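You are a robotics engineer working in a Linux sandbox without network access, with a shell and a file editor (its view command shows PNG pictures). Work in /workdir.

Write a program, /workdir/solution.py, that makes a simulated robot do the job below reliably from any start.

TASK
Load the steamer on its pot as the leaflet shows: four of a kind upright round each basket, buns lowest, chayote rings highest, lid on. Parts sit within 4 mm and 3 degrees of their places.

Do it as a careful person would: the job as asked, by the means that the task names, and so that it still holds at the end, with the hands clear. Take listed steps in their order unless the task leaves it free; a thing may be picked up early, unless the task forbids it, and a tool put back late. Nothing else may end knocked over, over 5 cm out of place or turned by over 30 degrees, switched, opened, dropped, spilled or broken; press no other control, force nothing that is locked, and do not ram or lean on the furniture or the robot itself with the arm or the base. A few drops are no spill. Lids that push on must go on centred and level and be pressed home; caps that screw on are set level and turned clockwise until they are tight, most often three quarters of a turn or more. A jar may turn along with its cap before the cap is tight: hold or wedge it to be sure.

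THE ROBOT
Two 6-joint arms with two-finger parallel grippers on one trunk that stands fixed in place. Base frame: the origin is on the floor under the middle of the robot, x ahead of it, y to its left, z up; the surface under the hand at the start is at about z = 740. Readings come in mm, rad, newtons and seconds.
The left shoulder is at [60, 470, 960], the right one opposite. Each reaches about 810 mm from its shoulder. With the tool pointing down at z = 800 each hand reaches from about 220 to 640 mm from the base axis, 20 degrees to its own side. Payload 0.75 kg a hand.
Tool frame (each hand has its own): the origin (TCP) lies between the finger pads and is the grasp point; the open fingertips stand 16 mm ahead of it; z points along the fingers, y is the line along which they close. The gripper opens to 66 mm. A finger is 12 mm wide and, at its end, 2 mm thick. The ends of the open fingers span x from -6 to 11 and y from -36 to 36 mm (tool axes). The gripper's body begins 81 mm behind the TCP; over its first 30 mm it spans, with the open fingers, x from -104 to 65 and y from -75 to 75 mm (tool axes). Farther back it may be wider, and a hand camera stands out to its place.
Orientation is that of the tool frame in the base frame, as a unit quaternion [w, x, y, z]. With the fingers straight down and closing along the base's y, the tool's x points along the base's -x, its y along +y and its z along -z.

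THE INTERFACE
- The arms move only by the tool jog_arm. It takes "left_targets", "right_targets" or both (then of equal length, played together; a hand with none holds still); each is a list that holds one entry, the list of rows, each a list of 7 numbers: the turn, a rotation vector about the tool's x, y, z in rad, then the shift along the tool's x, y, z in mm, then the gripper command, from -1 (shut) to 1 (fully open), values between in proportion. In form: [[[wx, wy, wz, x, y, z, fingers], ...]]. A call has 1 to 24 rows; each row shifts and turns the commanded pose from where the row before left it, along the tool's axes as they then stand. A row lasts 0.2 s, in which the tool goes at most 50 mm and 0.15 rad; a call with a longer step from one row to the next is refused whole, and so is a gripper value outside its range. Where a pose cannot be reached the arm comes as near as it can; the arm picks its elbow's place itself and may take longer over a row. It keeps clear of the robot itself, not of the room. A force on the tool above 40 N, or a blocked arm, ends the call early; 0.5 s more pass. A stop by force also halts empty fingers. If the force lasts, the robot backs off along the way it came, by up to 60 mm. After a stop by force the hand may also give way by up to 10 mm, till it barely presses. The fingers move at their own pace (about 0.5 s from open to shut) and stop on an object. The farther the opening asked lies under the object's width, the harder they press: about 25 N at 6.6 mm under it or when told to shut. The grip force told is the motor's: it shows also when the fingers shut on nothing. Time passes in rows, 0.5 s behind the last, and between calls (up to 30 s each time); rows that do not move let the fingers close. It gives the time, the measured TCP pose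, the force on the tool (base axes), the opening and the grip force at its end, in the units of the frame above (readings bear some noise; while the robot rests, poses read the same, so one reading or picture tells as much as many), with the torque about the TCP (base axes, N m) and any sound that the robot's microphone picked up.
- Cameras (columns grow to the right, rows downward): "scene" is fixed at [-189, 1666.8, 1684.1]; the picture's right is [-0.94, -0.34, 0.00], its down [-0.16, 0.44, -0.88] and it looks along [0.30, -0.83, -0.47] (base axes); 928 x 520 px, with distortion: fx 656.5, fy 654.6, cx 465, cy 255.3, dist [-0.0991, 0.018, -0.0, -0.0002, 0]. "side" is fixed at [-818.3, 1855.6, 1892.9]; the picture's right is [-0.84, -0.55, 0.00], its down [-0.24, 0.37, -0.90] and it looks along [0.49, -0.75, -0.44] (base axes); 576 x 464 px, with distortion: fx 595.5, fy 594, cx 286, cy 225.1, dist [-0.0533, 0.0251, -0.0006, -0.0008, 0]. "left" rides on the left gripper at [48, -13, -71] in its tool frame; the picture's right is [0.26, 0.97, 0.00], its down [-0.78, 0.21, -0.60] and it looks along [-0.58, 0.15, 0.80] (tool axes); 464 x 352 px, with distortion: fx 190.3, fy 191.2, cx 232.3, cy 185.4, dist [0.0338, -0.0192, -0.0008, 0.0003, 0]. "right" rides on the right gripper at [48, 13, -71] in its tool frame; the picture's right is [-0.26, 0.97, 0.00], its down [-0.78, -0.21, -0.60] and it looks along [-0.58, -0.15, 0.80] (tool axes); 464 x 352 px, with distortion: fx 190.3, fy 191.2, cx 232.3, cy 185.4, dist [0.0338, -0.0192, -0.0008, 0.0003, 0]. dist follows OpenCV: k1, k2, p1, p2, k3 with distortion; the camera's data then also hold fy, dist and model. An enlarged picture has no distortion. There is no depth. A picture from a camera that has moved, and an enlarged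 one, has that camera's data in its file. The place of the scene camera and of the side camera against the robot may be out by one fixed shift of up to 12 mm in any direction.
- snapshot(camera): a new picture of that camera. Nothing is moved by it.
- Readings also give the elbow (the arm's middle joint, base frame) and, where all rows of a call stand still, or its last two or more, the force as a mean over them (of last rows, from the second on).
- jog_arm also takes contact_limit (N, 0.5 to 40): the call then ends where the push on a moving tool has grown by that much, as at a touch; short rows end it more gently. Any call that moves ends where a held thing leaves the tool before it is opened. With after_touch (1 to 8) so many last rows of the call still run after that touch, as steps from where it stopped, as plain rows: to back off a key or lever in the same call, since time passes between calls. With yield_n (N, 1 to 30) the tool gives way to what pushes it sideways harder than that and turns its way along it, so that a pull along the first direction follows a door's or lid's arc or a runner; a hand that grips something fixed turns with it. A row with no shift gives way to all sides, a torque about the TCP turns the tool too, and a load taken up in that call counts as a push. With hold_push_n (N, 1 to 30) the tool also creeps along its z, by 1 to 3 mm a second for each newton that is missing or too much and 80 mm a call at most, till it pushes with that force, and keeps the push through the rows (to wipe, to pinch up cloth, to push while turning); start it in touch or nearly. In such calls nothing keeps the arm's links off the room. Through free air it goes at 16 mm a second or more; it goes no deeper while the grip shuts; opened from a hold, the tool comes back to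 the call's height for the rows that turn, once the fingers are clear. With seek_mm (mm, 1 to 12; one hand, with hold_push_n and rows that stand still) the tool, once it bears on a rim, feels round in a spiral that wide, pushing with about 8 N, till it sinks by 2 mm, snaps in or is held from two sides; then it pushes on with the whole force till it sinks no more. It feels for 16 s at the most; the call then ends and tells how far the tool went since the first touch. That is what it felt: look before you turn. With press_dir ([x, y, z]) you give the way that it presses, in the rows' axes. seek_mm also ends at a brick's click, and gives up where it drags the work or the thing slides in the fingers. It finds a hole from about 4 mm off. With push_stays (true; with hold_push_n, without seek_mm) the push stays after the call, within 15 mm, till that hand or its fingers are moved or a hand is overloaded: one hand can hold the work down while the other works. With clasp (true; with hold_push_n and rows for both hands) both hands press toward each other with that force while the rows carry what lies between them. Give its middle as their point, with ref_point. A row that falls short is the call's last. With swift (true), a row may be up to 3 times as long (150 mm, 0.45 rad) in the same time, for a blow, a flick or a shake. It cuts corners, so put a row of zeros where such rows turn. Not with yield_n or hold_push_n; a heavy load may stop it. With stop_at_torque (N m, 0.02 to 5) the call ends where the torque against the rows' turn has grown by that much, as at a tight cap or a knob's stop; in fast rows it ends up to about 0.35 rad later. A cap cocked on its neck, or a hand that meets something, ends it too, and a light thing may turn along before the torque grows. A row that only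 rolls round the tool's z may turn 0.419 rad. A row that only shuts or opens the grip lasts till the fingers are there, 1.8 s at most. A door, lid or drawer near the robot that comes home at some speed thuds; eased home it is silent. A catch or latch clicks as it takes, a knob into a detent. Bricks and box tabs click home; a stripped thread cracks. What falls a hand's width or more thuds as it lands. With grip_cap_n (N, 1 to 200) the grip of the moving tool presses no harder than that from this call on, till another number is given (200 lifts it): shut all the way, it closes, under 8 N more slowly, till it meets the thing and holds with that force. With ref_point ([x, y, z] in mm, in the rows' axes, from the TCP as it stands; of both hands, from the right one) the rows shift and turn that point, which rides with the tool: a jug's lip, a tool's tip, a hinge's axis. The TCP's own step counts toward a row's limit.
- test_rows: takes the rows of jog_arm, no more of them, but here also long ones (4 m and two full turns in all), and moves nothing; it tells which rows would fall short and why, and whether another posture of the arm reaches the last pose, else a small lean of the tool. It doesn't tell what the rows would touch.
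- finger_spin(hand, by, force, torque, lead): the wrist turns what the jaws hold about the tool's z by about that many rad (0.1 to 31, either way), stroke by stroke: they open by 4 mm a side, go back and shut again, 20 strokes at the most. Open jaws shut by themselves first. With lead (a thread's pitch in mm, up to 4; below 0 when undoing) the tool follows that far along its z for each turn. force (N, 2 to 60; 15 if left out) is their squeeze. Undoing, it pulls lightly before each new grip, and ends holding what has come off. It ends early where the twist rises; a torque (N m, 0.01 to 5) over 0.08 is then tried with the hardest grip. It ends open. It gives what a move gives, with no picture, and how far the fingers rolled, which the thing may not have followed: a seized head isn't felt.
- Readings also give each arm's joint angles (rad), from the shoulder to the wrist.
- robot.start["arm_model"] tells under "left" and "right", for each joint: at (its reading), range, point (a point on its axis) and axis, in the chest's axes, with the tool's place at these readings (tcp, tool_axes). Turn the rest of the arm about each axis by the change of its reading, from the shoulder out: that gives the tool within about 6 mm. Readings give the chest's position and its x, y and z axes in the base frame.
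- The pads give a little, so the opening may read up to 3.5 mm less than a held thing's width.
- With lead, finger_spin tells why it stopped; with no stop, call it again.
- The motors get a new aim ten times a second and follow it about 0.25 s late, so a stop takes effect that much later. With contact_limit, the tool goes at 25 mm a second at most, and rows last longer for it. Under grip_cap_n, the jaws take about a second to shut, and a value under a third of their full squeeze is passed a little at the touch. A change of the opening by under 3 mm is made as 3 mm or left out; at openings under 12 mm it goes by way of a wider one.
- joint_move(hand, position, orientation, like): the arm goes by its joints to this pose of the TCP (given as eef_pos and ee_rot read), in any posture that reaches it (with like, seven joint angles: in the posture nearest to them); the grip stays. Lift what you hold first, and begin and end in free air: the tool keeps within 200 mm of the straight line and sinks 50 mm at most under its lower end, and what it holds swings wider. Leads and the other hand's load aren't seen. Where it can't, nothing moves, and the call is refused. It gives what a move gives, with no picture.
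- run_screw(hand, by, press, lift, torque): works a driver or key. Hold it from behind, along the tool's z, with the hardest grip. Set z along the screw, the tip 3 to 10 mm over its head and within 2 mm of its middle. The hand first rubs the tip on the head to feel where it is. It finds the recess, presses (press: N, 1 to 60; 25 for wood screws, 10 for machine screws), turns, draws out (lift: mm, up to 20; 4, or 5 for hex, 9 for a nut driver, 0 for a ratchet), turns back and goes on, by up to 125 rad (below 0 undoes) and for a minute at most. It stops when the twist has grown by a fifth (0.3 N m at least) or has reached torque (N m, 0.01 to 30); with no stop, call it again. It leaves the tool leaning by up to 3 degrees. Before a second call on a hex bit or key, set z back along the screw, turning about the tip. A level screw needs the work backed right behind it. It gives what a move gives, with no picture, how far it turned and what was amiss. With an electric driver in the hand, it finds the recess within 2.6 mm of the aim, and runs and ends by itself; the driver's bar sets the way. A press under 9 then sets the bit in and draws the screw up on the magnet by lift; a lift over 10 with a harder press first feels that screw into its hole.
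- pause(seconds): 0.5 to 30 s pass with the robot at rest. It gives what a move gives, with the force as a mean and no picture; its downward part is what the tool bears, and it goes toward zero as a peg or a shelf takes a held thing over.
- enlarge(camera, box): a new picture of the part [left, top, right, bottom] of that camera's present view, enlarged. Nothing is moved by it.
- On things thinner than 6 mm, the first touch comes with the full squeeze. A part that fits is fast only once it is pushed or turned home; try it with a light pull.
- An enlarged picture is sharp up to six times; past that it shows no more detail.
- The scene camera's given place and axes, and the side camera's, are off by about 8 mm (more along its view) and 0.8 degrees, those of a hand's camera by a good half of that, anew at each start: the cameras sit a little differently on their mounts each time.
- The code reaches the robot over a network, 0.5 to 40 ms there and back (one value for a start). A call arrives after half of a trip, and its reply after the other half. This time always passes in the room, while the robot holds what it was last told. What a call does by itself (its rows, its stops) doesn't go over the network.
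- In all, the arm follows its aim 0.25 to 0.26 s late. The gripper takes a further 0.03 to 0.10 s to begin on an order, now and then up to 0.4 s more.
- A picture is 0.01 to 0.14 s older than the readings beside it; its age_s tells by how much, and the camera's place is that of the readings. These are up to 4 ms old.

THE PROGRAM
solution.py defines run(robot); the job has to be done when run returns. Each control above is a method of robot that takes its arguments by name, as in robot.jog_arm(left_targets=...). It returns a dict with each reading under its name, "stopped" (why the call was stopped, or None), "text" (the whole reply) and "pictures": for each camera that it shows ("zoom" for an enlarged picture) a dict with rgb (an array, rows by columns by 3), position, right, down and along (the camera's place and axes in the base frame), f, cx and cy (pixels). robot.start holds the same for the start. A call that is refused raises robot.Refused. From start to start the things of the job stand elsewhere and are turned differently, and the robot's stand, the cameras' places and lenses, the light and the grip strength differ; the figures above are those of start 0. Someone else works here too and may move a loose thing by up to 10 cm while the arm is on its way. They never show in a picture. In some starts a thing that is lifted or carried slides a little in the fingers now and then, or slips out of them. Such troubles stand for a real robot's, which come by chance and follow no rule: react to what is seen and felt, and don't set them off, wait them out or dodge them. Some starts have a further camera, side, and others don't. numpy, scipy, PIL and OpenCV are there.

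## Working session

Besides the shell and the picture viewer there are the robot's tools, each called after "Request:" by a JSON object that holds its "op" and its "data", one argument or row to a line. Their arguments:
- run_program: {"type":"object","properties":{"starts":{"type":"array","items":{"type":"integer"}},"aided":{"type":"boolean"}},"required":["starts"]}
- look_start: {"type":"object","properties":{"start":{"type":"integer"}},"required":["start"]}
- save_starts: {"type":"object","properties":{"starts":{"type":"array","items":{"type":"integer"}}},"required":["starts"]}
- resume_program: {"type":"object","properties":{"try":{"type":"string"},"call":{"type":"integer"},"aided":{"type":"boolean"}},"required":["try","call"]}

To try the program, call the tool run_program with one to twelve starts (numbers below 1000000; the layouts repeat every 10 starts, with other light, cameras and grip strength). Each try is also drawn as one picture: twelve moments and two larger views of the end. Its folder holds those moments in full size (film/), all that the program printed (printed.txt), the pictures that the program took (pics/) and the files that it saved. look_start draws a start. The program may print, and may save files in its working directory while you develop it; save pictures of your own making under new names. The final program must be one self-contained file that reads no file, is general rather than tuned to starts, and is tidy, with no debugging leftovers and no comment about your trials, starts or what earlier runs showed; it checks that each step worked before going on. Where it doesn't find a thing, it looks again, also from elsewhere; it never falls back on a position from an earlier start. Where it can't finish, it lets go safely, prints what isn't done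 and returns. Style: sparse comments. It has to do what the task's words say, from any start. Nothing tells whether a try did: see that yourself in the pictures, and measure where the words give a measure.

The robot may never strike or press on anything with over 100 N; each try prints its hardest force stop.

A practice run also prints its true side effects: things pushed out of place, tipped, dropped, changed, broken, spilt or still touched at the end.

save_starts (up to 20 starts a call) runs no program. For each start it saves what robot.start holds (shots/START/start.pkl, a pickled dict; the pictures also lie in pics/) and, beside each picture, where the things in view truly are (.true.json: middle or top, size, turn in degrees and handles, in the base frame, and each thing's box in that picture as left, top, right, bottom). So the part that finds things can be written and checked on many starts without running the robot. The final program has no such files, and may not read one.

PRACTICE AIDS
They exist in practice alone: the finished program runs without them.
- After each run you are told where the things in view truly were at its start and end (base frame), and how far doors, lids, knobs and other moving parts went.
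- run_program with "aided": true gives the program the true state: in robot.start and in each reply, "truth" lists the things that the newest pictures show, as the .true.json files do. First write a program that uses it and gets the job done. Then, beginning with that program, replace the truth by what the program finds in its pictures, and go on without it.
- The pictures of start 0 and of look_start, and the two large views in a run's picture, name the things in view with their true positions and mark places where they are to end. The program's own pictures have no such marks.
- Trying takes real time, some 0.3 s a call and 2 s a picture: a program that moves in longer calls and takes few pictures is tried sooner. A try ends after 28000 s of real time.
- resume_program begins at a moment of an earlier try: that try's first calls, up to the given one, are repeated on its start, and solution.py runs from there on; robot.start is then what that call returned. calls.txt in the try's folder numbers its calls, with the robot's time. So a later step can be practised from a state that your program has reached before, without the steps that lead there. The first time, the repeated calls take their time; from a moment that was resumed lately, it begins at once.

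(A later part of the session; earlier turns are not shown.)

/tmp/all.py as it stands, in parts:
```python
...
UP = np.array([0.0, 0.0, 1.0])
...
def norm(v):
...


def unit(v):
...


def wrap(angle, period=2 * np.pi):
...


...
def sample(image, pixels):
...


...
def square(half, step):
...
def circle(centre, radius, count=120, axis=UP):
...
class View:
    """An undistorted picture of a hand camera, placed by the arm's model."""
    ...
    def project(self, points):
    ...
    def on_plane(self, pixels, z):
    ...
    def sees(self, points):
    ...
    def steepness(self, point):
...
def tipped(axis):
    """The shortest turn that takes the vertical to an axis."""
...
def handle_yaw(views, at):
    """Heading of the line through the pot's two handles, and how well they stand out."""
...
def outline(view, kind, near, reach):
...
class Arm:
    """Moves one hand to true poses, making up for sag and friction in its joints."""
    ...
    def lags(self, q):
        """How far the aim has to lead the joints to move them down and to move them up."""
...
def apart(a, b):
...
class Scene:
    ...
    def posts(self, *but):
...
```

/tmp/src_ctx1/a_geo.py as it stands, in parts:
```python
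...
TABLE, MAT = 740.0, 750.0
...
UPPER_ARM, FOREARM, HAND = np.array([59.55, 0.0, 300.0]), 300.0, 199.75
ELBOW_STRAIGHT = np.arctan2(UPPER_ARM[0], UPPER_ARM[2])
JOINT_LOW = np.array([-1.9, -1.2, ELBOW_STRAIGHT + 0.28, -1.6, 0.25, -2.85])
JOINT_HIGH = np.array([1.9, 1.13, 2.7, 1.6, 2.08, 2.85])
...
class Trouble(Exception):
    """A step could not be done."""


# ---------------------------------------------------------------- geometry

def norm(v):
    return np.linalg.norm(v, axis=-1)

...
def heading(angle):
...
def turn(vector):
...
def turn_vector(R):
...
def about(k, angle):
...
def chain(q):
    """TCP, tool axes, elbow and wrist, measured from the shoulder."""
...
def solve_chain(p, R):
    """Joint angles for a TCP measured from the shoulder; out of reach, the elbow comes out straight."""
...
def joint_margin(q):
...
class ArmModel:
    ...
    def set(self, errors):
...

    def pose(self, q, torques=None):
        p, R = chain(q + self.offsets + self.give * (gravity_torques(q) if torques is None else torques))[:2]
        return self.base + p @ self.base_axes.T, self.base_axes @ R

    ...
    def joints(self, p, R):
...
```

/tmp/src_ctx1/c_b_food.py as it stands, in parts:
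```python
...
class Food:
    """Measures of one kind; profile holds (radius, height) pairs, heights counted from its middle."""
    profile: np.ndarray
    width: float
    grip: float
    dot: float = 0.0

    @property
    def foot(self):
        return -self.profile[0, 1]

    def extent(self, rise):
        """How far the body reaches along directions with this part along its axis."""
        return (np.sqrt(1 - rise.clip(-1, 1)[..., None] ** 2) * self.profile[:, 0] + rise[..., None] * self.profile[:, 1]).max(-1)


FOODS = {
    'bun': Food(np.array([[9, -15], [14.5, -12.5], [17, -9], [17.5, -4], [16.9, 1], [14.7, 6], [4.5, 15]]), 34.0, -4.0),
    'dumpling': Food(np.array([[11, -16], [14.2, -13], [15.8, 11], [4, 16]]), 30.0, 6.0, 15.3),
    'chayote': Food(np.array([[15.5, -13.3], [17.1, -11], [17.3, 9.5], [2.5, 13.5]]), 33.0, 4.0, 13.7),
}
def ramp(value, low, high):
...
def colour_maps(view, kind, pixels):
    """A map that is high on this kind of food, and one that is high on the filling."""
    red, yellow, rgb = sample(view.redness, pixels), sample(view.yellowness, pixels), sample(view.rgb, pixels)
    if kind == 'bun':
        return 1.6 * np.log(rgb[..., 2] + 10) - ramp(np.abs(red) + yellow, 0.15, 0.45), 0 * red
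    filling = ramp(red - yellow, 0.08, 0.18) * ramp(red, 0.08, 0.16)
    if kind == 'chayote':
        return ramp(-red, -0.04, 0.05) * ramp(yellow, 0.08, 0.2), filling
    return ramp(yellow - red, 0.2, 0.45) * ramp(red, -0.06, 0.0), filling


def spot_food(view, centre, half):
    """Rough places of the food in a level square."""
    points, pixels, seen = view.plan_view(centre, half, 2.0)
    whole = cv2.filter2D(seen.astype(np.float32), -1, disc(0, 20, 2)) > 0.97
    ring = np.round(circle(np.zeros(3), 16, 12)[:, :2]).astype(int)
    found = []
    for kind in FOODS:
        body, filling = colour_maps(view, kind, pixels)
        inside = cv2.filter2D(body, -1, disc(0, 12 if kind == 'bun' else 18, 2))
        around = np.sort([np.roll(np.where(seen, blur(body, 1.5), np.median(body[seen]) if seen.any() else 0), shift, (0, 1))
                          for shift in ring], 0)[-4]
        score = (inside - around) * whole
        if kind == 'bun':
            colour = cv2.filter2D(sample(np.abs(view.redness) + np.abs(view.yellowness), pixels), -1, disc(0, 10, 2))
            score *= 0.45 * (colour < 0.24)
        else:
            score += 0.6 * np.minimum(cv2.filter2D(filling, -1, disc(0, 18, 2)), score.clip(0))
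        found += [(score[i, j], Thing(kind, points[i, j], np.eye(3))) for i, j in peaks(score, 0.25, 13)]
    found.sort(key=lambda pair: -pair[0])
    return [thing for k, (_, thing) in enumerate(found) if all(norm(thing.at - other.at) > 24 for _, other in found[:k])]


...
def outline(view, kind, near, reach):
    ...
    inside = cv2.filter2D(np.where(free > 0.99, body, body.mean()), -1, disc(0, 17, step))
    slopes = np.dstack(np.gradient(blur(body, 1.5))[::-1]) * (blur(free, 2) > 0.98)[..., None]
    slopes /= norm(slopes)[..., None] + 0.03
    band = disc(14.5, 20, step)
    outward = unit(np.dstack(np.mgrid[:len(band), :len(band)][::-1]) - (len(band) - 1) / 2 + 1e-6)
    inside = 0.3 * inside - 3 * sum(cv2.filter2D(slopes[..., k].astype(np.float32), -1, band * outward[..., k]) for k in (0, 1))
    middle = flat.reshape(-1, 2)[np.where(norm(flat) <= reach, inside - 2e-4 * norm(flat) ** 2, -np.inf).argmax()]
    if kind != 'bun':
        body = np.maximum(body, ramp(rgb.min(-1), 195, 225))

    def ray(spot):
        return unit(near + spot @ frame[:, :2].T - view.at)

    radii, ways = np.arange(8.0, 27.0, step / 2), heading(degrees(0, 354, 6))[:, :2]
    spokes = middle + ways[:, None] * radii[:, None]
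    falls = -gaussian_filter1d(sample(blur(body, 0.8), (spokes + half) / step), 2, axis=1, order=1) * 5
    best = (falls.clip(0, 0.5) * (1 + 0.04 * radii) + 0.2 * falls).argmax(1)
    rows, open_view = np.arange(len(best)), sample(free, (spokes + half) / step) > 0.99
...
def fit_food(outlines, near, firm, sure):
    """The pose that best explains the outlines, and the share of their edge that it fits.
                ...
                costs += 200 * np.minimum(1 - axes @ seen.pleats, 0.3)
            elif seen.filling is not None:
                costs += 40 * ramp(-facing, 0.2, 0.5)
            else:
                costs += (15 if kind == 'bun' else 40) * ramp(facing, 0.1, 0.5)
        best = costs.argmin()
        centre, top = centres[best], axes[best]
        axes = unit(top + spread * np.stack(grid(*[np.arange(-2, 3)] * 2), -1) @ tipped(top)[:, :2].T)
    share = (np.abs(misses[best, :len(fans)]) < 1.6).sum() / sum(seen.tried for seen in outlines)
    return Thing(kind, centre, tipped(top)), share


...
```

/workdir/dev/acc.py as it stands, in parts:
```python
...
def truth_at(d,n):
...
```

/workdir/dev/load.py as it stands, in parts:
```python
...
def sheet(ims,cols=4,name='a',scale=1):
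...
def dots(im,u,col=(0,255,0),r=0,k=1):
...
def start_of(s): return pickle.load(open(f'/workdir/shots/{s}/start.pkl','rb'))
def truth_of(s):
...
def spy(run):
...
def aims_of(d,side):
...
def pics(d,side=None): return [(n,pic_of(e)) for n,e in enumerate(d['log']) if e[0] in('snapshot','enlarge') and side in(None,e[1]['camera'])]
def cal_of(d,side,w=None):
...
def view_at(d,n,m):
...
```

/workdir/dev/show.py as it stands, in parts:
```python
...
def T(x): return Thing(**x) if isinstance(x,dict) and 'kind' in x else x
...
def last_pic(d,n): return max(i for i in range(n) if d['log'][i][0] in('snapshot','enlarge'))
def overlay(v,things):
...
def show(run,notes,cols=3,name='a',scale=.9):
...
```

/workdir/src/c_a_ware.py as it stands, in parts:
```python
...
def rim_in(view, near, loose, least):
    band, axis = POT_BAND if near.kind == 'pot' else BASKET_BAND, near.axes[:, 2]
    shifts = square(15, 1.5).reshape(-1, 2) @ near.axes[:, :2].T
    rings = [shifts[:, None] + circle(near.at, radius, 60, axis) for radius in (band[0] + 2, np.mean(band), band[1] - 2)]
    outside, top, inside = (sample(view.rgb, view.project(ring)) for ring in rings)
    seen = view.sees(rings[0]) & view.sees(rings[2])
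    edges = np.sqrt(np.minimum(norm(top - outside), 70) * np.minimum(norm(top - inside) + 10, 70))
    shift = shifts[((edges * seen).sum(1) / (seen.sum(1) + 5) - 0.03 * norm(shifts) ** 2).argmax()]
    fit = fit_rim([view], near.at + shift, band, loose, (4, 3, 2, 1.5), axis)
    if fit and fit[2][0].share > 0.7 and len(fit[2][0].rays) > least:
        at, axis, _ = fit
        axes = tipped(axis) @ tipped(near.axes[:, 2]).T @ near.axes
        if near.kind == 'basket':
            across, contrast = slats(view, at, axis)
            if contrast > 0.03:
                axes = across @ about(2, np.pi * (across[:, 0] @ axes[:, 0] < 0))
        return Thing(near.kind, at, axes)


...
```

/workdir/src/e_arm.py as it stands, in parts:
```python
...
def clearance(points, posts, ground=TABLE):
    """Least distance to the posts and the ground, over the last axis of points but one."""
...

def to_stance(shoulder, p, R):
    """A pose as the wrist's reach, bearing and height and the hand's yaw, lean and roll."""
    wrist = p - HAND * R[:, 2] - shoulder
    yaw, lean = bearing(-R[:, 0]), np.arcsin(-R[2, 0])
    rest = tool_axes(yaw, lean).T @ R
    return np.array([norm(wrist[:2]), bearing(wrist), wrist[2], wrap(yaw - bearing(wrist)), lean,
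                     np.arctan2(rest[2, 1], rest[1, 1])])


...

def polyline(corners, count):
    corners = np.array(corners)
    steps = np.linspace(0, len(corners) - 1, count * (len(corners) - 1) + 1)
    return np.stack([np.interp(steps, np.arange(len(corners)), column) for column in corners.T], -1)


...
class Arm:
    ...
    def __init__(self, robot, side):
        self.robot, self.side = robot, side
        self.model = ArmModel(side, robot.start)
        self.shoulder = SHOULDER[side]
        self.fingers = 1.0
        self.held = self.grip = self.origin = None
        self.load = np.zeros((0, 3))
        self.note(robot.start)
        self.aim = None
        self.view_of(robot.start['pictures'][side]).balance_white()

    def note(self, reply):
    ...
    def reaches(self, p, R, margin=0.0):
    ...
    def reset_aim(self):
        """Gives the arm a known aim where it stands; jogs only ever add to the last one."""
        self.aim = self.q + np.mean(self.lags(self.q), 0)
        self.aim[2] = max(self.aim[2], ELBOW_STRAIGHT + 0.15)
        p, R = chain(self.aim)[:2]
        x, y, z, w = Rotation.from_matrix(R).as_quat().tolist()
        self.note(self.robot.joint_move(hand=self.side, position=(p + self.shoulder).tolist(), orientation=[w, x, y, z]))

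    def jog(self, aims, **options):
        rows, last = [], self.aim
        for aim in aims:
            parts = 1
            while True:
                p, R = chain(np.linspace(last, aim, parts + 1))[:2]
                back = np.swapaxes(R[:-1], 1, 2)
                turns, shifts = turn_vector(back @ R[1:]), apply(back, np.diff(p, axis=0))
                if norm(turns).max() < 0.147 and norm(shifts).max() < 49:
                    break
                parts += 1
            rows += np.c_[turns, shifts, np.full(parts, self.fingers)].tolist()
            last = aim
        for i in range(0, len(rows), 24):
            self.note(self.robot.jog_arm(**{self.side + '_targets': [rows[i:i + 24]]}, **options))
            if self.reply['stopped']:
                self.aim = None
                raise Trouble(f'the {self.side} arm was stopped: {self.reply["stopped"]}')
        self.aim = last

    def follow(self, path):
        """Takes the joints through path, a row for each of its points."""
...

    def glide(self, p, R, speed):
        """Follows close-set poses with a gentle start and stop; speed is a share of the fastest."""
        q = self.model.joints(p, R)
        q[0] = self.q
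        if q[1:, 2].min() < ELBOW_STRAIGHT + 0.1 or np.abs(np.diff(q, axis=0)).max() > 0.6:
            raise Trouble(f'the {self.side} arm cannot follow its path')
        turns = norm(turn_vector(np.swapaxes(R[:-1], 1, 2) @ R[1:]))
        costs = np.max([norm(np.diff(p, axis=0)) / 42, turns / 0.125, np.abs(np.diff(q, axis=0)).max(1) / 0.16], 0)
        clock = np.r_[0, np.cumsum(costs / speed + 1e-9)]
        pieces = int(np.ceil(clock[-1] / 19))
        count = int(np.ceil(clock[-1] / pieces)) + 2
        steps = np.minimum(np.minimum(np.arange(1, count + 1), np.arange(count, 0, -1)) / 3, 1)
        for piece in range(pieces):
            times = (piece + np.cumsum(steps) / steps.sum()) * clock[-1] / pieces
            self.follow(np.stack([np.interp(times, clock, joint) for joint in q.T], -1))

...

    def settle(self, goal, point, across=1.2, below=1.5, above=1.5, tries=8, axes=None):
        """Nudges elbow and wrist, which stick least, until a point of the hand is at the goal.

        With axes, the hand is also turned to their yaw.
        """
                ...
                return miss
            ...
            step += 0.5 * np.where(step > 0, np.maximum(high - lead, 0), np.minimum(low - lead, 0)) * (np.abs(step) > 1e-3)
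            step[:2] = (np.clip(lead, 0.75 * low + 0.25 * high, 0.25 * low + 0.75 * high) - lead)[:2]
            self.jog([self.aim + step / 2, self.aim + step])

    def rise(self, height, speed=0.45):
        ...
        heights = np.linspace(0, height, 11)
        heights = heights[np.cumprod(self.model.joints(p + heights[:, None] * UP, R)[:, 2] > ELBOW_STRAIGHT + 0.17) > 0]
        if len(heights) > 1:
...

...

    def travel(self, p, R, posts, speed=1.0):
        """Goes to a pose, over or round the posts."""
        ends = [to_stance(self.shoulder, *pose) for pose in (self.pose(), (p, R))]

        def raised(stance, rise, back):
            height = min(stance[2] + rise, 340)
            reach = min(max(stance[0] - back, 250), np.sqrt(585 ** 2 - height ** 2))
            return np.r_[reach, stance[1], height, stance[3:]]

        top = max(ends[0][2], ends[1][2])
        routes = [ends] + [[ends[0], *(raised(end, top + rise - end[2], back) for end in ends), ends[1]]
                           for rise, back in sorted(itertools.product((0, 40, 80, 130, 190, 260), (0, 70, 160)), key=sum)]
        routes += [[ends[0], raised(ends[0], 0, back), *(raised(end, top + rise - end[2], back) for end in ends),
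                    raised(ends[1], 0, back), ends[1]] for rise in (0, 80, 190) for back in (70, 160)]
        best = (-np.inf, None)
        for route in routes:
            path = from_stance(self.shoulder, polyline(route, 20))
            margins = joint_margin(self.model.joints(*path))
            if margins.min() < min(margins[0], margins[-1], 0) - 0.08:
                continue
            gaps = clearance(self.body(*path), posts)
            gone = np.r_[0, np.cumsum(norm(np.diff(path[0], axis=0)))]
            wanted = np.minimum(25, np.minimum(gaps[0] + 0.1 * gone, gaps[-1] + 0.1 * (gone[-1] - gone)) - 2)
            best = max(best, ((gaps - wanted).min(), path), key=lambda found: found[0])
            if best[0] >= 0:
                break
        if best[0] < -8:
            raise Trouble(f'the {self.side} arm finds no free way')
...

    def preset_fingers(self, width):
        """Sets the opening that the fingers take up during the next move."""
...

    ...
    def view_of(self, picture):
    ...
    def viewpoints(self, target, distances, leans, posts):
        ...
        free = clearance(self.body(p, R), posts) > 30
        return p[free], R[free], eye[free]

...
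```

```bash
cd /workdir && cat > dev/keys.py <<'E'
exec(open('/workdir/dev/load.py').read())
for run in sys.argv[1:]:
  d=spy(run)
  for n,(name,k,r) in enumerate(d['log']):
    if isinstance(r,str): print(run[4:],n,name,'REFUSED',r[:150]);continue
    for a,b in r.items():
        if ' ' in a and not any(w in a for w in('joint angles','chest','allow a turn')) or a=='sound': print(run[4:],n,name,a[:40],'|',str(b)[:130])
E
python3 dev/keys.py 015_start0 015_start1 015_start4 015_start9 014_start2 014_start5 014_start8 014_start19| cut -c1-230 | head -40
```

```text
start0 74 enlarge 1.74 times; it has an f, cx and cy of it | 
start0 76 enlarge 2.62 times; it has an f, cx and cy of it | 
start0 83 jog_arm left_mean force | [2.61, -1.41, 0.07]
start0 83 jog_arm right_mean force | [-8.31, -5.74, -1.78]
start0 88 enlarge 1.88 times; it has an f, cx and cy of it | 
start0 90 enlarge 2.07 times; it has an f, cx and cy of it | 
start0 92 enlarge 2.08 times; it has an f, cx and cy of it | 
start0 94 enlarge 2.06 times; it has an f, cx and cy of it | 
start0 101 enlarge 2.11 times; it has an f, cx and cy of it | 
start0 106 enlarge 2.17 times; it has an f, cx and cy of it | 
start0 107 jog_arm left_mean force | [3.79, -4.51, -1.09]
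start0 107 jog_arm right_mean force | [-8.43, -5.63, -1.57]
start0 109 enlarge 2.18 times; it has an f, cx and cy of it | 
start0 111 enlarge 3.48 times; it has an f, cx and cy of it | 
start0 115 enlarge 2.90 times; it has an f, cx and cy of it | 
start0 118 jog_arm left_mean force | [-0.22, 0.08, -2.52]
start0 118 jog_arm right_mean force | [0.6, 0.81, 1.82]
start0 126 jog_arm left_mean force | [4.11, -1.09, 1.0]
start0 126 jog_arm right_mean force | [-0.29, -0.1, 0.73]
start0 129 enlarge 3.73 times; it has an f, cx and cy of it | 
start0 134 enlarge 3.61 times; it has an f, cx and cy of it | 
start0 136 enlarge 3.53 times; it has an f, cx and cy of it | 
start0 140 enlarge 2.86 times; it has an f, cx and cy of it | 
start0 144 jog_arm left_mean force | [0.21, -1.43, 0.49]
start0 144 jog_arm right_mean force | [-0.18, 0.37, -2.54]
start0 155 jog_arm left_mean force | [-1.02, 1.04, -0.56]
start0 155 jog_arm right_mean force | [-0.21, 0.4, -2.48]
start0 160 enlarge 3.53 times; it has an f, cx and cy of it | 
start0 163 enlarge 2.92 times; it has an f, cx and cy of it | 
start0 167 jog_arm left_mean force | [4.21, -0.63, 1.32]
start0 167 jog_arm right_mean force | [0.66, 0.5, 1.19]
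start0 173 jog_arm left_mean force | [4.08, -0.76, 0.98]
start0 173 jog_arm right_mean force | [0.19, 0.72, 1.5]
start0 176 enlarge 3.68 times; it has an f, cx and cy of it | 
start0 181 enlarge 2.86 times; it has an f, cx and cy of it | 
start0 186 jog_arm left_mean force | [1.44, -2.21, -0.46]
start0 186 jog_arm right_mean force | [3.07, 0.79, 0.49]
start0 196 jog_arm left_mean force | [1.02, -1.13, -0.76]
start0 196 jog_arm right_mean force | [2.99, 0.56, 0.4]
start0 200 enlarge 3.46 times; it has an f, cx and cy of it | Traceback (most recent call last):
  File "/workdir/dev/keys.py", line 7, in <module>
    if ' ' in a and not any(w in a for w in('joint angles','chest','allow a turn')) or a=='sound': print(run[4:],n,name,a[:40],'|',str(b)[:130])
                                                                                                   ~~~~~^^^^^^^^^^^^^^^^^^^^^^^^^^^^^^^^^^^^^^^^
BrokenPipeError: [Errno 32] Broken pipe
```

```bash
cd /workdir && sed -i "s/'allow a turn')/'allow a turn','mean force','times; it')/" dev/keys.py && python3 dev/keys.py 015_start0 015_start1 015_start4 015_start9 014_start2 014_start5 014_start8 014_start19 | cut -c1-200 > /tmp/k.txt; wc -l /tmp/k.txt; head -24 /tmp/k.txt
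```

```text
220 /tmp/k.txt
start1 324 jog_arm left hand out of reach, approached as fa | row 4 (row 4: joint 5 at its end (1 is at the shoulder); short by 9.0 mm and 0.0 rad)
start4 414 jog_arm left hand out of reach, approached as fa | row 4 (row 4: joint 5 at its end (1 is at the shoulder); short by 10.0 mm and 0.0 rad)
start4 421 jog_arm left hand out of reach, approached as fa | row 3 (row 3: joint 5 at its end (1 is at the shoulder); short by 8.0 mm and 0.0 rad)
start4 484 jog_arm stops so far | 1, the hardest at 40 N
start4 484 jog_arm stopped in row 3 (left hand) | the force on the tool passed its limit at 40 N (the readings are from after the stop); the commanded pose is now the measured one
start4 485 joint_move stops so far | 1, the hardest at 40 N
start4 486 jog_arm stops so far | 1, the hardest at 40 N
start4 487 jog_arm stops so far | 1, the hardest at 40 N
start4 488 jog_arm stops so far | 1, the hardest at 40 N
start4 489 jog_arm stops so far | 1, the hardest at 40 N
start4 492 jog_arm stops so far | 1, the hardest at 40 N
start4 493 jog_arm stops so far | 1, the hardest at 40 N
start4 495 jog_arm stops so far | 1, the hardest at 40 N
start4 496 jog_arm stops so far | 1, the hardest at 40 N
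start4 497 jog_arm stops so far | 1, the hardest at 40 N
start4 498 jog_arm stops so far | 1, the hardest at 40 N
start4 499 jog_arm stops so far | 1, the hardest at 40 N
start4 500 jog_arm stops so far | 1, the hardest at 40 N
start4 502 jog_arm stops so far | 1, the hardest at 40 N
start4 503 jog_arm stops so far | 1, the hardest at 40 N
start4 504 jog_arm stops so far | 1, the hardest at 40 N
start4 505 jog_arm stops so far | 1, the hardest at 40 N
start4 506 jog_arm stops so far | 1, the hardest at 40 N
start4 508 jog_arm stops so far | 1, the hardest at 40 N
```

```bash
cd /workdir && sed -i "s/'times; it')/'times; it','stops so')/" dev/keys.py && python3 dev/keys.py 015_start0 015_start1 015_start4 015_start9 014_start2 014_start5 014_start8 014_start19 | cut -c1-160 | tail -n +5 | head; cat > /tmp/v8.py <<'E'
exec(open('/workdir/dev/load.py').read())
run,side=sys.argv[1:3];d=spy(run);L=aims_of(d,side);a,b=int(sys.argv[3]),int(sys.argv[4]);o=[]
for n,A,q,r in L:
    if a<=n<=b and (len(A)>4 or d['log'][n][0]=='joint_move'):
        low,high=Arm.lags(None,q);mv=np.sign((A[-1]-A[-4]).round(3)) if len(A)>4 else 0*q
        e=1000*(A[-1]-q-(low+high)/2-mv*(high-low)/2);o.append('%d%s%s'%(n,d['log'][n][0][2],str(e.round().astype(int).tolist()).replace(' ','')))
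print(' '.join(o))
E
python3 /tmp/v8.py 015_start4 right 330 600
```

```text
start9 699 jog_arm stopped in row 6 (left hand) | the held thing left the tool; the commanded pose is now the measured one
347g[-9,8,-5,10,5,-12] 351g[-5,4,-8,6,8,-7] 354g[-12,15,-10,1,6,-10] 370g[-9,3,0,5,5,-11] 372g[-5,4,-3,8,3,-4] 374g[-5,3,-2,7,2,-10] 376g[-7,10,-3,3,0,-7] 382g[-4,8,-10,2,4,-6] 392g[-8,7,-8,7,6,-10] 393g[-9,1,-2,9,7,-11] 395g[0,4,2,3,-4,-7] 398g[-3,5,-2,4,2,-7] 401g[-6,2,-4,6,4,-2] 402g[-2,5,0,2,-2,4] 405g[2,6,-8,-1,10,-1] 408g[-4,-2,5,3,-4,-4] 409g[-6,3,1,5,-5,-3] 412g[0,5,-6,3,8,-2] 415g[-5,-3,7,1,-5,-1] 416g[-4,7,-9,7,4,-8] 419g[0,5,-6,4,2,-2] 422g[-4,8,-8,3,5,-4] 423g[-5,1,6,3,-5,1] 426g[-2,3,-4,3,1,-4] 428g[-3,7,-6,6,2,-4] 432g[-4,7,-13,4,7,-5] 433g[-6,3,1,4,1,-13] 435g[-4,3,-4,2,2,2] 438g[-2,-5,8,3,-6,-8] 439g[-8,-2,7,2,-9,-5] 442g[-13,10,-8,5,6,-14] 456g[-9,-3,-7,4,-1,-7] 459g[-10,0,-6,10,10,-16] 462g[-9,12,-6,2,-4,-11] 475g[-7,0,-8,3,0,-5] 478g[-14,2,3,20,0,-21] 481g[-10,19,-14,2,0,-9] 487g[-14,-6,-20,2,-3,1] 489g[-25,6,-22,-12,4,-1] 492g[-20,15,-27,5,-1,-11] 512g[-20,19,-58,-8,27,-4] 536g[-21,5,-29,-7,12,-14] 539g[-14,3,-20,8,3,-6] 557g[-19,-2,-19,-7,2,-1] 560g[-17,2,-30,-9,12,-3] 562g[-16,-3,-23,-7,7,3] 572g[-17,3,-32,-7,17,-5] 573g[-22,-2,-17,-9,-2,-6] 576g[-15,4,-30,-7,12,-3] 578g[-19,5,-26,-1,15,-2] 588g[-14,5,-31,-7,13,-3] 589g[-22,1,-24,-9,6,-8] 592g[-14,5,-34,-7,16,3] 594g[-20,2,-26,-2,6,4]
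```

```bash
cd /workdir && cat > /tmp/v8.py <<'E'
exec(open('/workdir/dev/load.py').read())
for run in sys.argv[1:]:
 for side in('left','right'):
  d=spy(run);L=aims_of(d,side);E=[]
  for n,A,q,r in L:
    if len(A)>4:
        low,high=Arm.lags(None,q);mv=np.sign((A[-1]-A[-4]).round(3))
        E.append(1000*(A[-1]-q-(low+high)/2-mv*(high-low)/2))
  print(run,side,' '.join(str(np.median(e,0).round().astype(int).tolist()).replace(' ','') for e in np.array_split(np.array(E),5)))
E
python3 /tmp/v8.py 015_start0 015_start1 015_start4 015_start9
```

```text
015_start0 left [-3,3,0,0,-2,-2] [0,6,-9,-1,3,0] [0,11,-17,-1,5,-1] [-1,7,-5,0,-2,-4] [-2,3,-1,1,-5,-5]
015_start0 right [0,-3,3,1,3,-1] [-2,-5,5,2,0,-2] [-3,0,0,1,-1,-3] [-3,-5,5,2,0,-5] [-3,-3,-3,-2,7,-2]
015_start1 left [0,1,-1,0,2,0] [-1,0,-2,1,1,-3] [-1,2,-4,-1,4,-2] [0,-1,2,0,1,0] [4,-2,-84,3,181,-3]
015_start1 right [1,0,-1,0,0,0] [4,-1,-1,3,0,3] [3,-1,3,3,1,1] [2,-3,2,3,1,0] [3,0,1,1,0,0]
015_start4 left [2,0,-2,-1,4,1] [1,-1,-3,-1,4,0] [2,1,-6,-2,6,0] [2,1,-16,-3,10,5] [0,1,-2,1,2,1]
015_start4 right [-1,1,-2,1,3,-1] [-2,2,-7,0,5,-3] [-4,4,-3,4,2,-4] [-16,3,-24,-5,6,-5] [-17,7,-31,-6,13,-6]
015_start9 left [-1,-1,0,0,3,0] [-4,-3,0,1,2,-4] [-4,-3,3,1,-2,-4] [-4,-4,0,-1,0,-6] [-3,-3,-1,-1,2,-2]
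015_start9 right [0,1,-1,0,1,2] [1,4,-6,0,4,4] [0,5,-7,0,4,4] [-1,7,-9,1,5,2] [-1,9,-13,2,6,3]
```

```bash
cd /workdir && python3 - <<'E'
exec(open('/workdir/dev/load.py').read())
s=start_of(0);m=s['arm_model']['right']
print([(j['range']) for j in (m['joints'] if 'joints' in m else m)] if not isinstance(m,dict) or 'joints' in m else m)
for st in range(10):
    print(st,[(t['name'].split()[-1][:3],[int(x) for x in t['centre']],int(t['tilt'])) for t in truth_of(st) if t['tilt']>3 or (t['centre'][0]-60)**2+(t['centre'][1]+470)**2>620**2 and t['size'][0]<40])
E
```

```text
{'at': [0.86621, 0.04869, 0.0, 1.40866, -0.00122, 1.70414, 0.86254], 'range': [[-3.05433, 3.05433], [-1.81514, 1.22173], [0.0, 0.0], [0.03491, 3.10669], [-3.05433, 3.05433], [-1.8326, 2.19911], [-3.05433, 3.05433]], 'point': [[60.0, -470.0, -48.1], [60.0, -470.0, 0.0], [60.0, -470.0, 0.0], [108.0, -413.6, 296.7], [236.7, -262.2, 319.4], [301.0, -186.5, 330.7], [299.8, -188.1, 226.0]], 'axis': [[0.0, 0.0, 1.0], [-0.7619, 0.6477, 0.0], [0.0, 0.0, 0.0], [-0.7619, 0.6477, 0.0], [0.6435, 0.757, 0.1132], [-0.7618, 0.6478, -0.0013], [-0.0119, -0.016, -0.9998]], 'slides': [False, False, False, False, False, False, False], 'tcp': [298.7, -189.6, 131.0], 'tool_axes': [[-0.9999, -0.0026, 0.0112], [-0.0028, 0.9999, -0.0159], [-0.0111, -0.016, -0.9998]]}
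0 [('rin', [278, -407, 758], 20)]
1 [('rin', [260, -379, 759], 23)]
2 [('bun', [627, -210, 765], 0), ('bun', [365, -392, 759], 26), ('rin', [652, -288, 758], 21)]
3 [('dum', [334, -154, 755], 89), ('dum', [675, -93, 766], 0), ('rin', [686, -199, 763], 0)]
4 [('bun', [630, -95, 753], 131), ('dum', [497, -375, 755], 89)]
5 [('bun', [623, -200, 765], 0), ('dum', [332, -76, 755], 89), ('rin', [675, -264, 757], 90)]
6 [('dum', [332, -142, 755], 89), ('dum', [615, -529, 755], 89), ('rin', [629, -214, 763], 0)]
7 [('bun', [586, -45, 765], 0), ('bun', [375, -388, 753], 131), ('dum', [633, -152, 755], 89), ('rin', [234, -344, 757], 92)]
8 [('dum', [546, -529, 755], 89), ('rin', [614, -178, 763], 0), ('rin', [308, -419, 759], 22), ('rin', [323, -503, 759], 25)]
9 [('bun', [292, -443, 759], 48), ('dum', [668, -442, 755], 89), ('bas', [356, 455, 775], 6), ('rin', [652, -312, 759], 24)]
```

```bash
cd /workdir && cat > /tmp/v9.py <<'E'
exec(open('/workdir/dev/acc.py').read().split("if __name__=='__main__':\n  for")[0])
D=np.degrees
for run in sys.argv[1:]:
    d=spy(run);w=[n for n in d['notes'] if n[1]=='world'][0];pot=T(w[2][0]);M={s:cal_of(d,s) for s in('left','right')}
    tp=next(t for t in truth_at(d,30) if 'pot' in t['name']);o='%s'%run[4:]
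    for side in M:
        V=[View(M[side],p,66) for n,p in pics(d,side) if n<w[0]];V=[v for v in V if v.steepness(pot.at)>.7]
        o+=' %s %.1f'%(side[0],D(wrap(handle_yaw(V,pot.at)[0]-np.radians(tp['yaw']),np.pi)))
    o+=' |'
    for i,n in enumerate(d['notes']):
        if n[1]=='plan' and n[2]=='basket':
            k=last_pic(d,n[0]);v=view_at(d,k,M['left']);h=next((m for m in d['notes'][i:] if m[1]=='hover'),None)
            t=T(h[3]);tb=min((x for x in truth_at(d,n[0]) if 'basket' in x['name']),key=lambda x:apart(np.array(x['centre']),t.at));o+=' ex%.1f'%D(wrap(t.yaw-np.radians(tb['yaw']),np.pi))
        if n[1]=='done' and n[2]=='basket':
            m=d['notes'][i-1];t=T(m[3]);tb=min((x for x in truth_at(d,n[0]) if 'basket' in x['name']),key=lambda x:norm(np.array(x['centre'])+28*UP-t.at))
            o+=' eye%.1f true%.0f'%(D(wrap(t.yaw-np.radians(tb['yaw']),np.pi)),D(wrap(np.radians(tb['yaw']-tp['yaw']),np.pi)))
    print(o)
E
python3 /tmp/v9.py 015_start0 015_start1 015_start4 015_start9 014_start2 014_start5 014_start8 014_start19
```

```text
start0 l -0.3 r 1.4 | ex0.3 eye2.0 true-2 ex0.3 eye1.6 true-2 ex0.3 eye1.3 true-1
start1 l 1.0 r 1.1 | ex1.5 eye0.8 true0 ex1.5 eye1.3 true0 ex1.3 ex0.9
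start4 l -0.4 r -0.9 | ex-0.5 eye-0.1 true0 ex-0.8 eye-0.4 true0 ex-0.9 eye-0.5 true0
start9 l 0.6 r 0.6 | ex1.1 ex1.0 eye0.9 true0 ex1.0 ex0.8
start2 l -0.3 r 0.4 | ex-0.1 eye0.5 true0 ex-0.4 eye-0.2 true0 ex-0.8 eye0.1 true-1
start5 l -0.1 r 0.2 | ex-0.6 eye0.1 true-1 ex-0.7 eye-0.6 true2 ex-0.7 eye-0.6 true0 ex-3.7 ex0.9
start8 l 0.4 r 0.3 | ex0.4 eye0.5 true-1 ex0.4 eye0.3 true-2 ex0.8 ex4.3 ex0.5 ex0.4 ex0.9
start19 l 0.3 r 0.6 | ex0.6 ex0.7 eye0.1 true0 ex0.1 ex0.2 ex-1.3
```

```bash
cd /workdir && cat > /tmp/v10.py <<'E'
exec(open('/workdir/dev/show.py').read().split("if __name__")[0])
ims=[]
for run,which in [('015_start0',[('hand',380),('hand',466),('left',383),('check',500),('hand',676),('check',290)]),('015_start4',[('hand',552),('check',500)])]:
    d=spy(run);M={s:cal_of(d,s) for s in('left','right')}
    for kind,a in which:
        n=next(n for n in d['notes'] if n[1]==kind and n[0]>=a-4);k=last_pic(d,n[0]);v=view_at(d,k,M[d['log'][k][1]['camera']])
        th=[T(x) for x in n[2:] if isinstance(x,dict)];im=overlay(v,th)
        for t in (th if kind=='check' else th[:1]):
            o=outline(v,t.kind,t.at,8);dots(im,v.project(v.at+100*o.rays),(0,0,255),0)
        if kind!='check':
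            c=v.project(th[0].at).astype(int);im=np.pad(im,((80,80),(80,80),(0,0)));im=cv2.resize(im[c[1]+80-58:c[1]+80+59,c[0]+80-77:c[0]+80+78],(464,352),interpolation=cv2.INTER_NEAREST)
        ims.append(im)
sheet(ims,4,'a',.7)
E
python3 /tmp/v10.py
```

```text
(no output)
```

View /workdir/v/a.png

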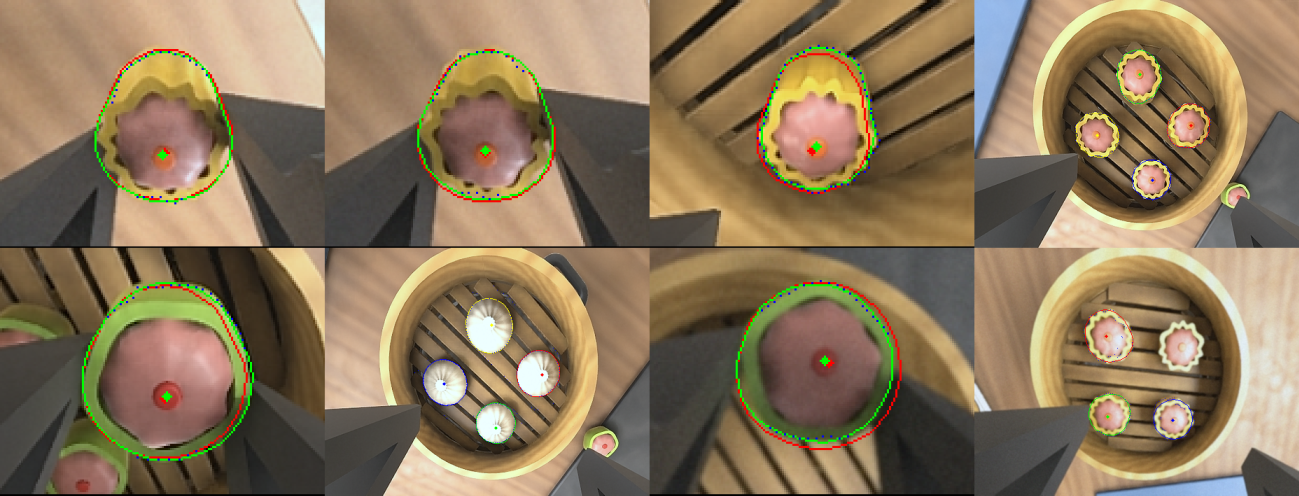

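```bash
cd /workdir && python3 - <<'E'
s=open('src/c_b_food.py').read()
s=s.replace("    grip: float\n    dot: float = 0.0\n","    grip: float\n    rough: float\n    dot: float = 0.0\n")
s=s.replace("34.0, -4.0),","34.0, -4.0, 1.6),").replace("30.0, 6.0, 15.3)","30.0, 6.0, 2.3, 15.3)").replace("33.0, 4.0, 13.7)","33.0, 4.0, 1.9, 13.7)")
s=s.replace("< 1.6).sum() / sum(","< food.rough).sum() / sum(")
s=s.replace("return ramp(yellow - red, 0.2, 0.45) * ramp(red, -0.06, 0.0), filling","return ramp(yellow - 1.8 * red, 0.12, 0.36) * ramp(red, -0.06, 0.0), filling")
s+='''

def kind_of(view, piece):
    """What a measured piece is, by its colour."""
    flat = square(14, 1.0).reshape(-1, 2)
    points = piece.at + flat[norm(flat) < 14] @ tipped(unit(view.at - piece.at))[:, :2].T
    pixels = view.project(points[view.sees(points)])
    shares = {kind: colour_maps(view, kind, pixels)[0].mean() for kind in ('dumpling', 'chayote')}
    return max(shares, key=shares.get) if sum(shares.values()) + colour_maps(view, 'chayote', pixels)[1].mean() > 0.35 else 'bun'
'''
open('src/c_b_food.py','w').write(s)
E
cat > /tmp/v11.py <<'E'
exec(open('/workdir/dev/show.py').read().split("if __name__")[0])
import collections
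new=colour_maps
def old(view,kind,pixels):
    b,f=new(view,kind,pixels)
    if kind=='dumpling': red,yellow=sample(view.redness,pixels),sample(view.yellowness,pixels);b=ramp(yellow-red,.2,.45)*ramp(red,-.06,0)
    return b,f
R=collections.defaultdict(list);K=collections.Counter()
for run in sys.argv[1:]:
    d=spy(run);M={s:cal_of(d,s) for s in('left','right')}
    for n in d['notes']:
        if n[1] in('examine','hover','left','check','hand'):
            th=[T(x) for x in n[2:] if isinstance(x,dict)]
            if not th or th[0].kind not in FOODS: continue
            k=last_pic(d,n[0]);v=view_at(d,k,M[d['log'][k][1]['camera']])
            for t in (th if n[1]=='check' else th[:1]):
                for nm,f in (('old',old),('new',new)):
                    if nm=='old' and t.kind!='dumpling': continue
                    colour_maps=f
                    p,sh=fit_food([outline(v,t.kind,t.at,12)],t,np.diag([.02,.02,.15 if n[1]=='examine' else 2.]),100)
                    R[t.kind,n[1],nm].append(sh)
                if p and n[1]=='examine': K[t.kind,kind_of(v,p)]+=1
for k in sorted(R): print(k,len(R[k]),np.percentile(R[k],[0,10,50]))
print(K)
E
python3 /tmp/v11.py 015_start0 015_start1 015_start4 015_start9
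```

```text
('bun', 'check', 'new') 14 [0.75 0.78 0.86]
('bun', 'examine', 'new') 48 [0.33 0.91 1.  ]
('bun', 'hand', 'new') 22 [0.62 0.81 0.94]
('bun', 'hover', 'new') 22 [0.93 1.   1.  ]
('bun', 'left', 'new') 14 [0.67 0.72 0.85]
('chayote', 'check', 'new') 4 [1. 1. 1.]
('chayote', 'examine', 'new') 28 [0.92 0.96 0.97]
('chayote', 'hand', 'new') 6 [0.79 0.87 0.98]
('chayote', 'hover', 'new') 19 [1. 1. 1.]
('chayote', 'left', 'new') 4 [0.9  0.92 0.98]
('dumpling', 'check', 'new') 7 [0.83 0.92 1.  ]
('dumpling', 'check', 'old') 7 [0.65 0.72 1.  ]
('dumpling', 'examine', 'new') 37 [0.85 0.96 1.  ]
('dumpling', 'examine', 'old') 37 [0.92 0.97 1.  ]
('dumpling', 'hand', 'new') 15 [0.61 0.77 0.92]
('dumpling', 'hand', 'old') 15 [0.58 0.67 0.95]
('dumpling', 'hover', 'new') 36 [0.47 0.51 0.97]
('dumpling', 'hover', 'old') 36 [0.43 0.43 0.55]
('dumpling', 'left', 'new') 8 [0.93 0.97 1.  ]
('dumpling', 'left', 'old') 8 [0.97 0.98 1.  ]
Counter({('bun', 'bun'): 48, ('dumpling', 'dumpling'): 37, ('chayote', 'chayote'): 28})
```

```bash
cd /workdir && cat > /tmp/v12.py <<'E'
exec(open('/workdir/dev/show.py').read().split("if __name__")[0])
ims=[]
for run,ks in [('015_start1',[287,303]),('015_start4',[400,407])]:
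    d=spy(run);M={s:cal_of(d,s) for s in('left','right')}
    for a in ks:
        n=next(n for n in d['notes'] if n[1]=='hover' and n[0]==a);k=last_pic(d,n[0]);v=view_at(d,k,M['right']);t=T(n[3])
        im=overlay(v,[t]);o=outline(v,t.kind,t.at,12);dots(im,v.project(v.at+100*o.rays),(0,0,255),1);print(o.tried,len(o.rays),fit_food([o],t,np.diag([.02,.02,2.]),100)[1],v.model.white)
        px=np.stack(np.meshgrid(np.arange(464.),np.arange(352.)),-1);b,f=colour_maps(v,'dumpling',px)
        ims+=[im[80:320,110:350],np.dstack([f*255,b*255,0*b])[80:320,110:350]]
sheet(ims,4,'a',1)
E
python3 /tmp/v12.py
```

```text
60 60 1.0 [0.96 1.   1.08]
60 60 0.48333333333333334 [0.96 1.   1.08]
60 60 0.9166666666666666 [0.99 1.   1.06]
60 60 1.0 [0.99 1.   1.06]
```

View /workdir/v/a.png

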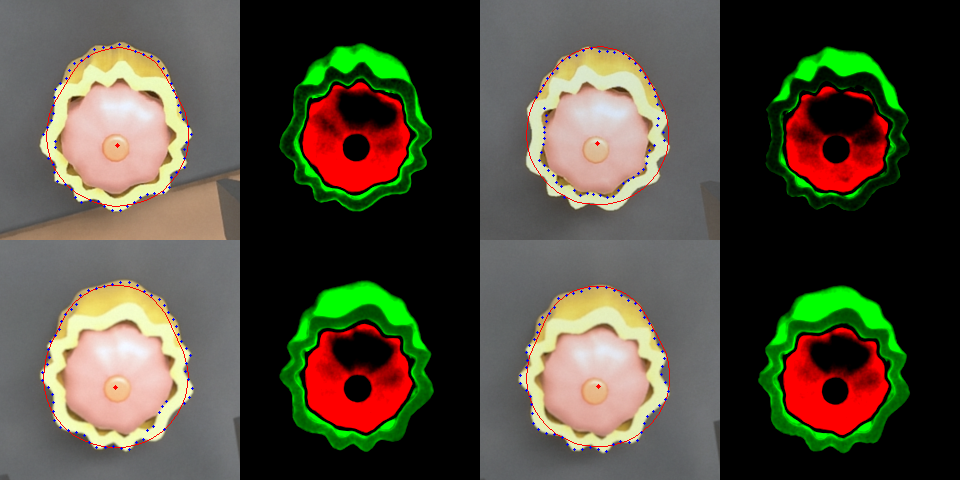

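```bash
cd /workdir && python3 - <<'E'
s=open('src/c_b_food.py').read()
s=s.replace("        body = np.maximum(body, ramp(rgb.min(-1), 195, 225))\n","""        glare = ramp(rgb[..., :2].min(-1), 210, 232) * ramp(rgb[..., 1] - rgb[..., 0], -14, -4)
        body = np.max([body, glare, ramp(rgb.min(-1), 195, 225)], 0)
""")
s=s.replace("def spot_food(view, centre, half):\n    \"\"\"Rough places of the food in a level square.\"\"\"","def spot_food(view, centre, half, front=0.0):\n    \"\"\"Rough places of the food in a level square, on a table that begins at x = front.\"\"\"")
s=s.replace("    ring = np.round(circle(np.zeros(3), 16, 12)[:, :2]).astype(int)\n    found = []\n","    whole &= points[..., 0] > front - 10\n    seen &= view.on_plane(pixels, TABLE)[..., 0] > front + 4\n    ring = np.round(circle(np.zeros(3), 16, 12)[:, :2]).astype(int)\n    found = []\n")
open('src/c_b_food.py','w').write(s)

s=open('src/c_a_ware.py').read()
s=s.replace("    if fit and fit[2][0].share > 0.7 and len(fit[2][0].rays) > least:","    if fit and fit[2][0].share > 0.7 and len(fit[2][0].rays) > least and norm(fit[0] - near.at) < 28:")
open('src/c_a_ware.py','w').write(s)

s=open('src/a_geo.py').read()
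s=s.replace('''    def pose(self, q, torques=None):
        p, R = chain(q + self.offsets''','''    def swing(self, pivot, angle):
        """Turns the whole arm about a vertical line."""
        change = np.zeros(len(self.SPREAD))
        change[:3], change[5] = (about(2, angle) - np.eye(3)) @ (self.base - pivot), angle
        self.set(self.errors + change / self.SPREAD)

    def pose(self, q, torques=None):
        p, R = chain(q + self.offsets''')
open('src/a_geo.py','w').write(s)

s=open('src/e_arm.py').read()
a=s.index("def to_stance");b=s.index("def polyline")
s=s[:a]+'''def raised(q, height, back):
    """A posture with the wrist at this height over the shoulder, drawn back, and the hand turned as before."""
    _, R, _, wrist = chain(q)
    height = min(height, 340)
    reach = min(max(norm(wrist[:2]) - back, 250), np.sqrt(585 ** 2 - height ** 2))
    new = solve_chain(reach * heading(q[0]) + height * UP + HAND * R[:, 2], R)
    new[5] = q[5] + wrap(new[5] - q[5])
    return new.clip(JOINT_LOW, JOINT_HIGH)


'''+s[b:]
s=s.replace('''        self.aim = None
        self.view_of(robot.start''','''        self.aim, self.rows = None, 0
        self.view_of(robot.start''')
s=s.replace('''        self.aim[2] = max(self.aim[2], ELBOW_STRAIGHT + 0.15)
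        p, R = chain(self.aim)[:2]
        x, y, z, w = Rotation.from_matrix(R).as_quat().tolist()
        self.note(self.robot.joint_move(hand=self.side, position=(p + self.shoulder).tolist(), orientation=[w, x, y, z]))
''','''        self.aim, self.rows = self.aim.clip(JOINT_LOW - 0.1, JOINT_HIGH + 0.085), 0
        p, R = chain(self.aim)[:2]
        x, y, z, w = Rotation.from_matrix(R).as_quat().tolist()
        self.note(self.robot.joint_move(hand=self.side, position=(p + self.shoulder).tolist(), orientation=[w, x, y, z],
                                        like=list(self.reply[self.side + '_joint angles'])))
''')
s=s.replace('''        rows, last = [], self.aim
        for aim in aims:
''','''        rows, last = [], self.aim
        for aim in np.clip(aims, JOINT_LOW - 0.15, JOINT_HIGH + 0.088):
''')
s=s.replace('''        for i in range(0, len(rows), 24):
            self.note(self.robot.jog_arm(**{self.side + '_targets': [rows[i:i + 24]]}, **options))
            if self.reply['stopped']:
                self.aim = None
                raise Trouble(f'the {self.side} arm was stopped: {self.reply["stopped"]}')
        self.aim = last
''','''        self.aim, self.rows = None, self.rows + len(rows)
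        for i in range(0, len(rows), 24):
            self.note(self.robot.jog_arm(**{self.side + '_targets': [rows[i:i + 24]]}, **options))
            if self.reply['stopped'] or 'out of reach' in self.reply['text']:
                raise Halt(f'the {self.side} arm was {self.reply["stopped"] or "out of reach"}')
        self.aim = last
''')
a=s.index("    def glide(");b=s.index("    def settle(")
s=s[:a]+'''    def glide(self, q, speed):
        """Follows close-set postures with a gentle start and stop; speed is a share of the fastest."""
        p, R = chain(q)[:2]
        turns = norm(turn_vector(np.swapaxes(R[:-1], 1, 2) @ R[1:]))
        costs = np.max([norm(np.diff(p, axis=0)) / 42, turns / 0.125, np.abs(np.diff(q, axis=0)).max(1) / 0.16], 0)
        clock = np.r_[0, np.cumsum(costs / speed + 1e-9)]
        pieces = int(np.ceil(clock[-1] / 19))
        count = int(np.ceil(clock[-1] / pieces)) + 2
        steps = np.minimum(np.minimum(np.arange(1, count + 1), np.arange(count, 0, -1)) / 3, 1)
        for piece in range(pieces):
            times = (piece + np.cumsum(steps) / steps.sum()) * clock[-1] / pieces
            self.follow(np.stack([np.interp(times, clock, joint) for joint in q.T], -1))

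    def line(self, p, R, speed=0.3):
        p0, R0 = self.pose()
        share = np.linspace(0, 1, 21)[1:, None]
        q = np.vstack([self.q, self.model.joints(p0 + share * (p - p0), R0 @ turn(share * turn_vector(R0.T @ R)))])
        if joint_margin(q[1:]).min() < -0.16 or np.abs(np.diff(q, axis=0)).max() > 0.6:
            raise Trouble(f'the {self.side} arm cannot follow its path')
        self.glide(q, speed)

'''+s[b:]
s=s.replace("            step[:2] = (np.clip(lead, 0.75 * low + 0.25 * high, 0.25 * low + 0.75 * high) - lead)[:2]\n","            if attempt == 0:\n                step[:2] = (np.clip(lead, 0.75 * low + 0.25 * high, 0.25 * low + 0.75 * high) - lead)[:2]\n")
s=s.replace("heights = heights[np.cumprod(self.model.joints(p + heights[:, None] * UP, R)[:, 2] > ELBOW_STRAIGHT + 0.17) > 0]","heights = heights[np.cumprod(self.reaches(p + heights[:, None] * UP, R, -0.09)) > 0]")
a=s.index("    def travel(");b=s.index("    def preset_fingers(")
s=s[:a]+'''    def travel(self, p, R, posts, speed=1.0):
        """Goes to a pose, over or round the posts."""
        if self.rows > 150:
            self.reset_aim()
        ends = np.array([self.q, self.model.joints(p, R)])
        if joint_margin(ends[1]) < -0.12:
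            raise Trouble(f'the {self.side} arm cannot reach {p.round()}')
        heights = chain(ends)[3][:, 2]
        routes = [ends] + [[ends[0], *(raised(end, heights.max() + rise, back) for end in ends), ends[1]]
                           for rise, back in sorted(itertools.product((0, 40, 80, 130, 190, 260), (0, 70, 160)), key=sum)]
        routes += [[ends[0], raised(ends[0], heights[0], back), *(raised(end, heights.max() + rise, back) for end in ends),
                    raised(ends[1], heights[1], back), ends[1]] for rise in (0, 80, 190) for back in (70, 160)]
        best = (-np.inf, None)
        for route in routes:
            path = polyline(route, 20)
            poses = self.model.pose(path)
            gaps = clearance(self.body(*poses), posts)
            gone = np.r_[0, np.cumsum(norm(np.diff(poses[0], axis=0)))]
            wanted = np.minimum(25, np.minimum(gaps[0] + 0.1 * gone, gaps[-1] + 0.1 * (gone[-1] - gone)) - 2)
            best = max(best, ((gaps - wanted).min(), path), key=lambda found: found[0])
            if best[0] >= 0:
                break
        if best[0] < -8:
            raise Trouble(f'the {self.side} arm finds no free way')
        self.glide(best[1], speed)

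'''+s[b:]
s=s.replace("        return p[free], R[free], eye[free]","        return p[free], R[free], eye[free]")
open('src/e_arm.py','w').write(s)

s=open('src/a_geo.py').read()
s=s.replace('''    """A step could not be done."""

''','''    """A step could not be done."""


class Halt(Trouble):
    """The robot ended a move early."""

''')
s=s.replace("return self.base + p @ self.base_axes.T, self.base_axes @ R","return self.base + p @ self.base_axes.T, self.base_axes @ R")
open('src/a_geo.py','w').write(s)
E
python3 /tmp/v11.py 015_start0 015_start1 015_start4 015_start9 | grep -v "old\|bun"
```

```text
('chayote', 'check', 'new') 4 [1. 1. 1.]
('chayote', 'examine', 'new') 28 [0.92 0.95 0.97]
('chayote', 'hand', 'new') 6 [0.79 0.87 0.98]
('chayote', 'hover', 'new') 19 [1. 1. 1.]
('chayote', 'left', 'new') 4 [0.9  0.92 0.98]
('dumpling', 'check', 'new') 7 [0.98 0.99 1.  ]
('dumpling', 'examine', 'new') 37 [0.95 0.98 1.  ]
('dumpling', 'hand', 'new') 15 [0.61 0.77 0.92]
('dumpling', 'hover', 'new') 36 [0.5  0.68 1.  ]
('dumpling', 'left', 'new') 8 [0.93 0.97 1.  ]
```

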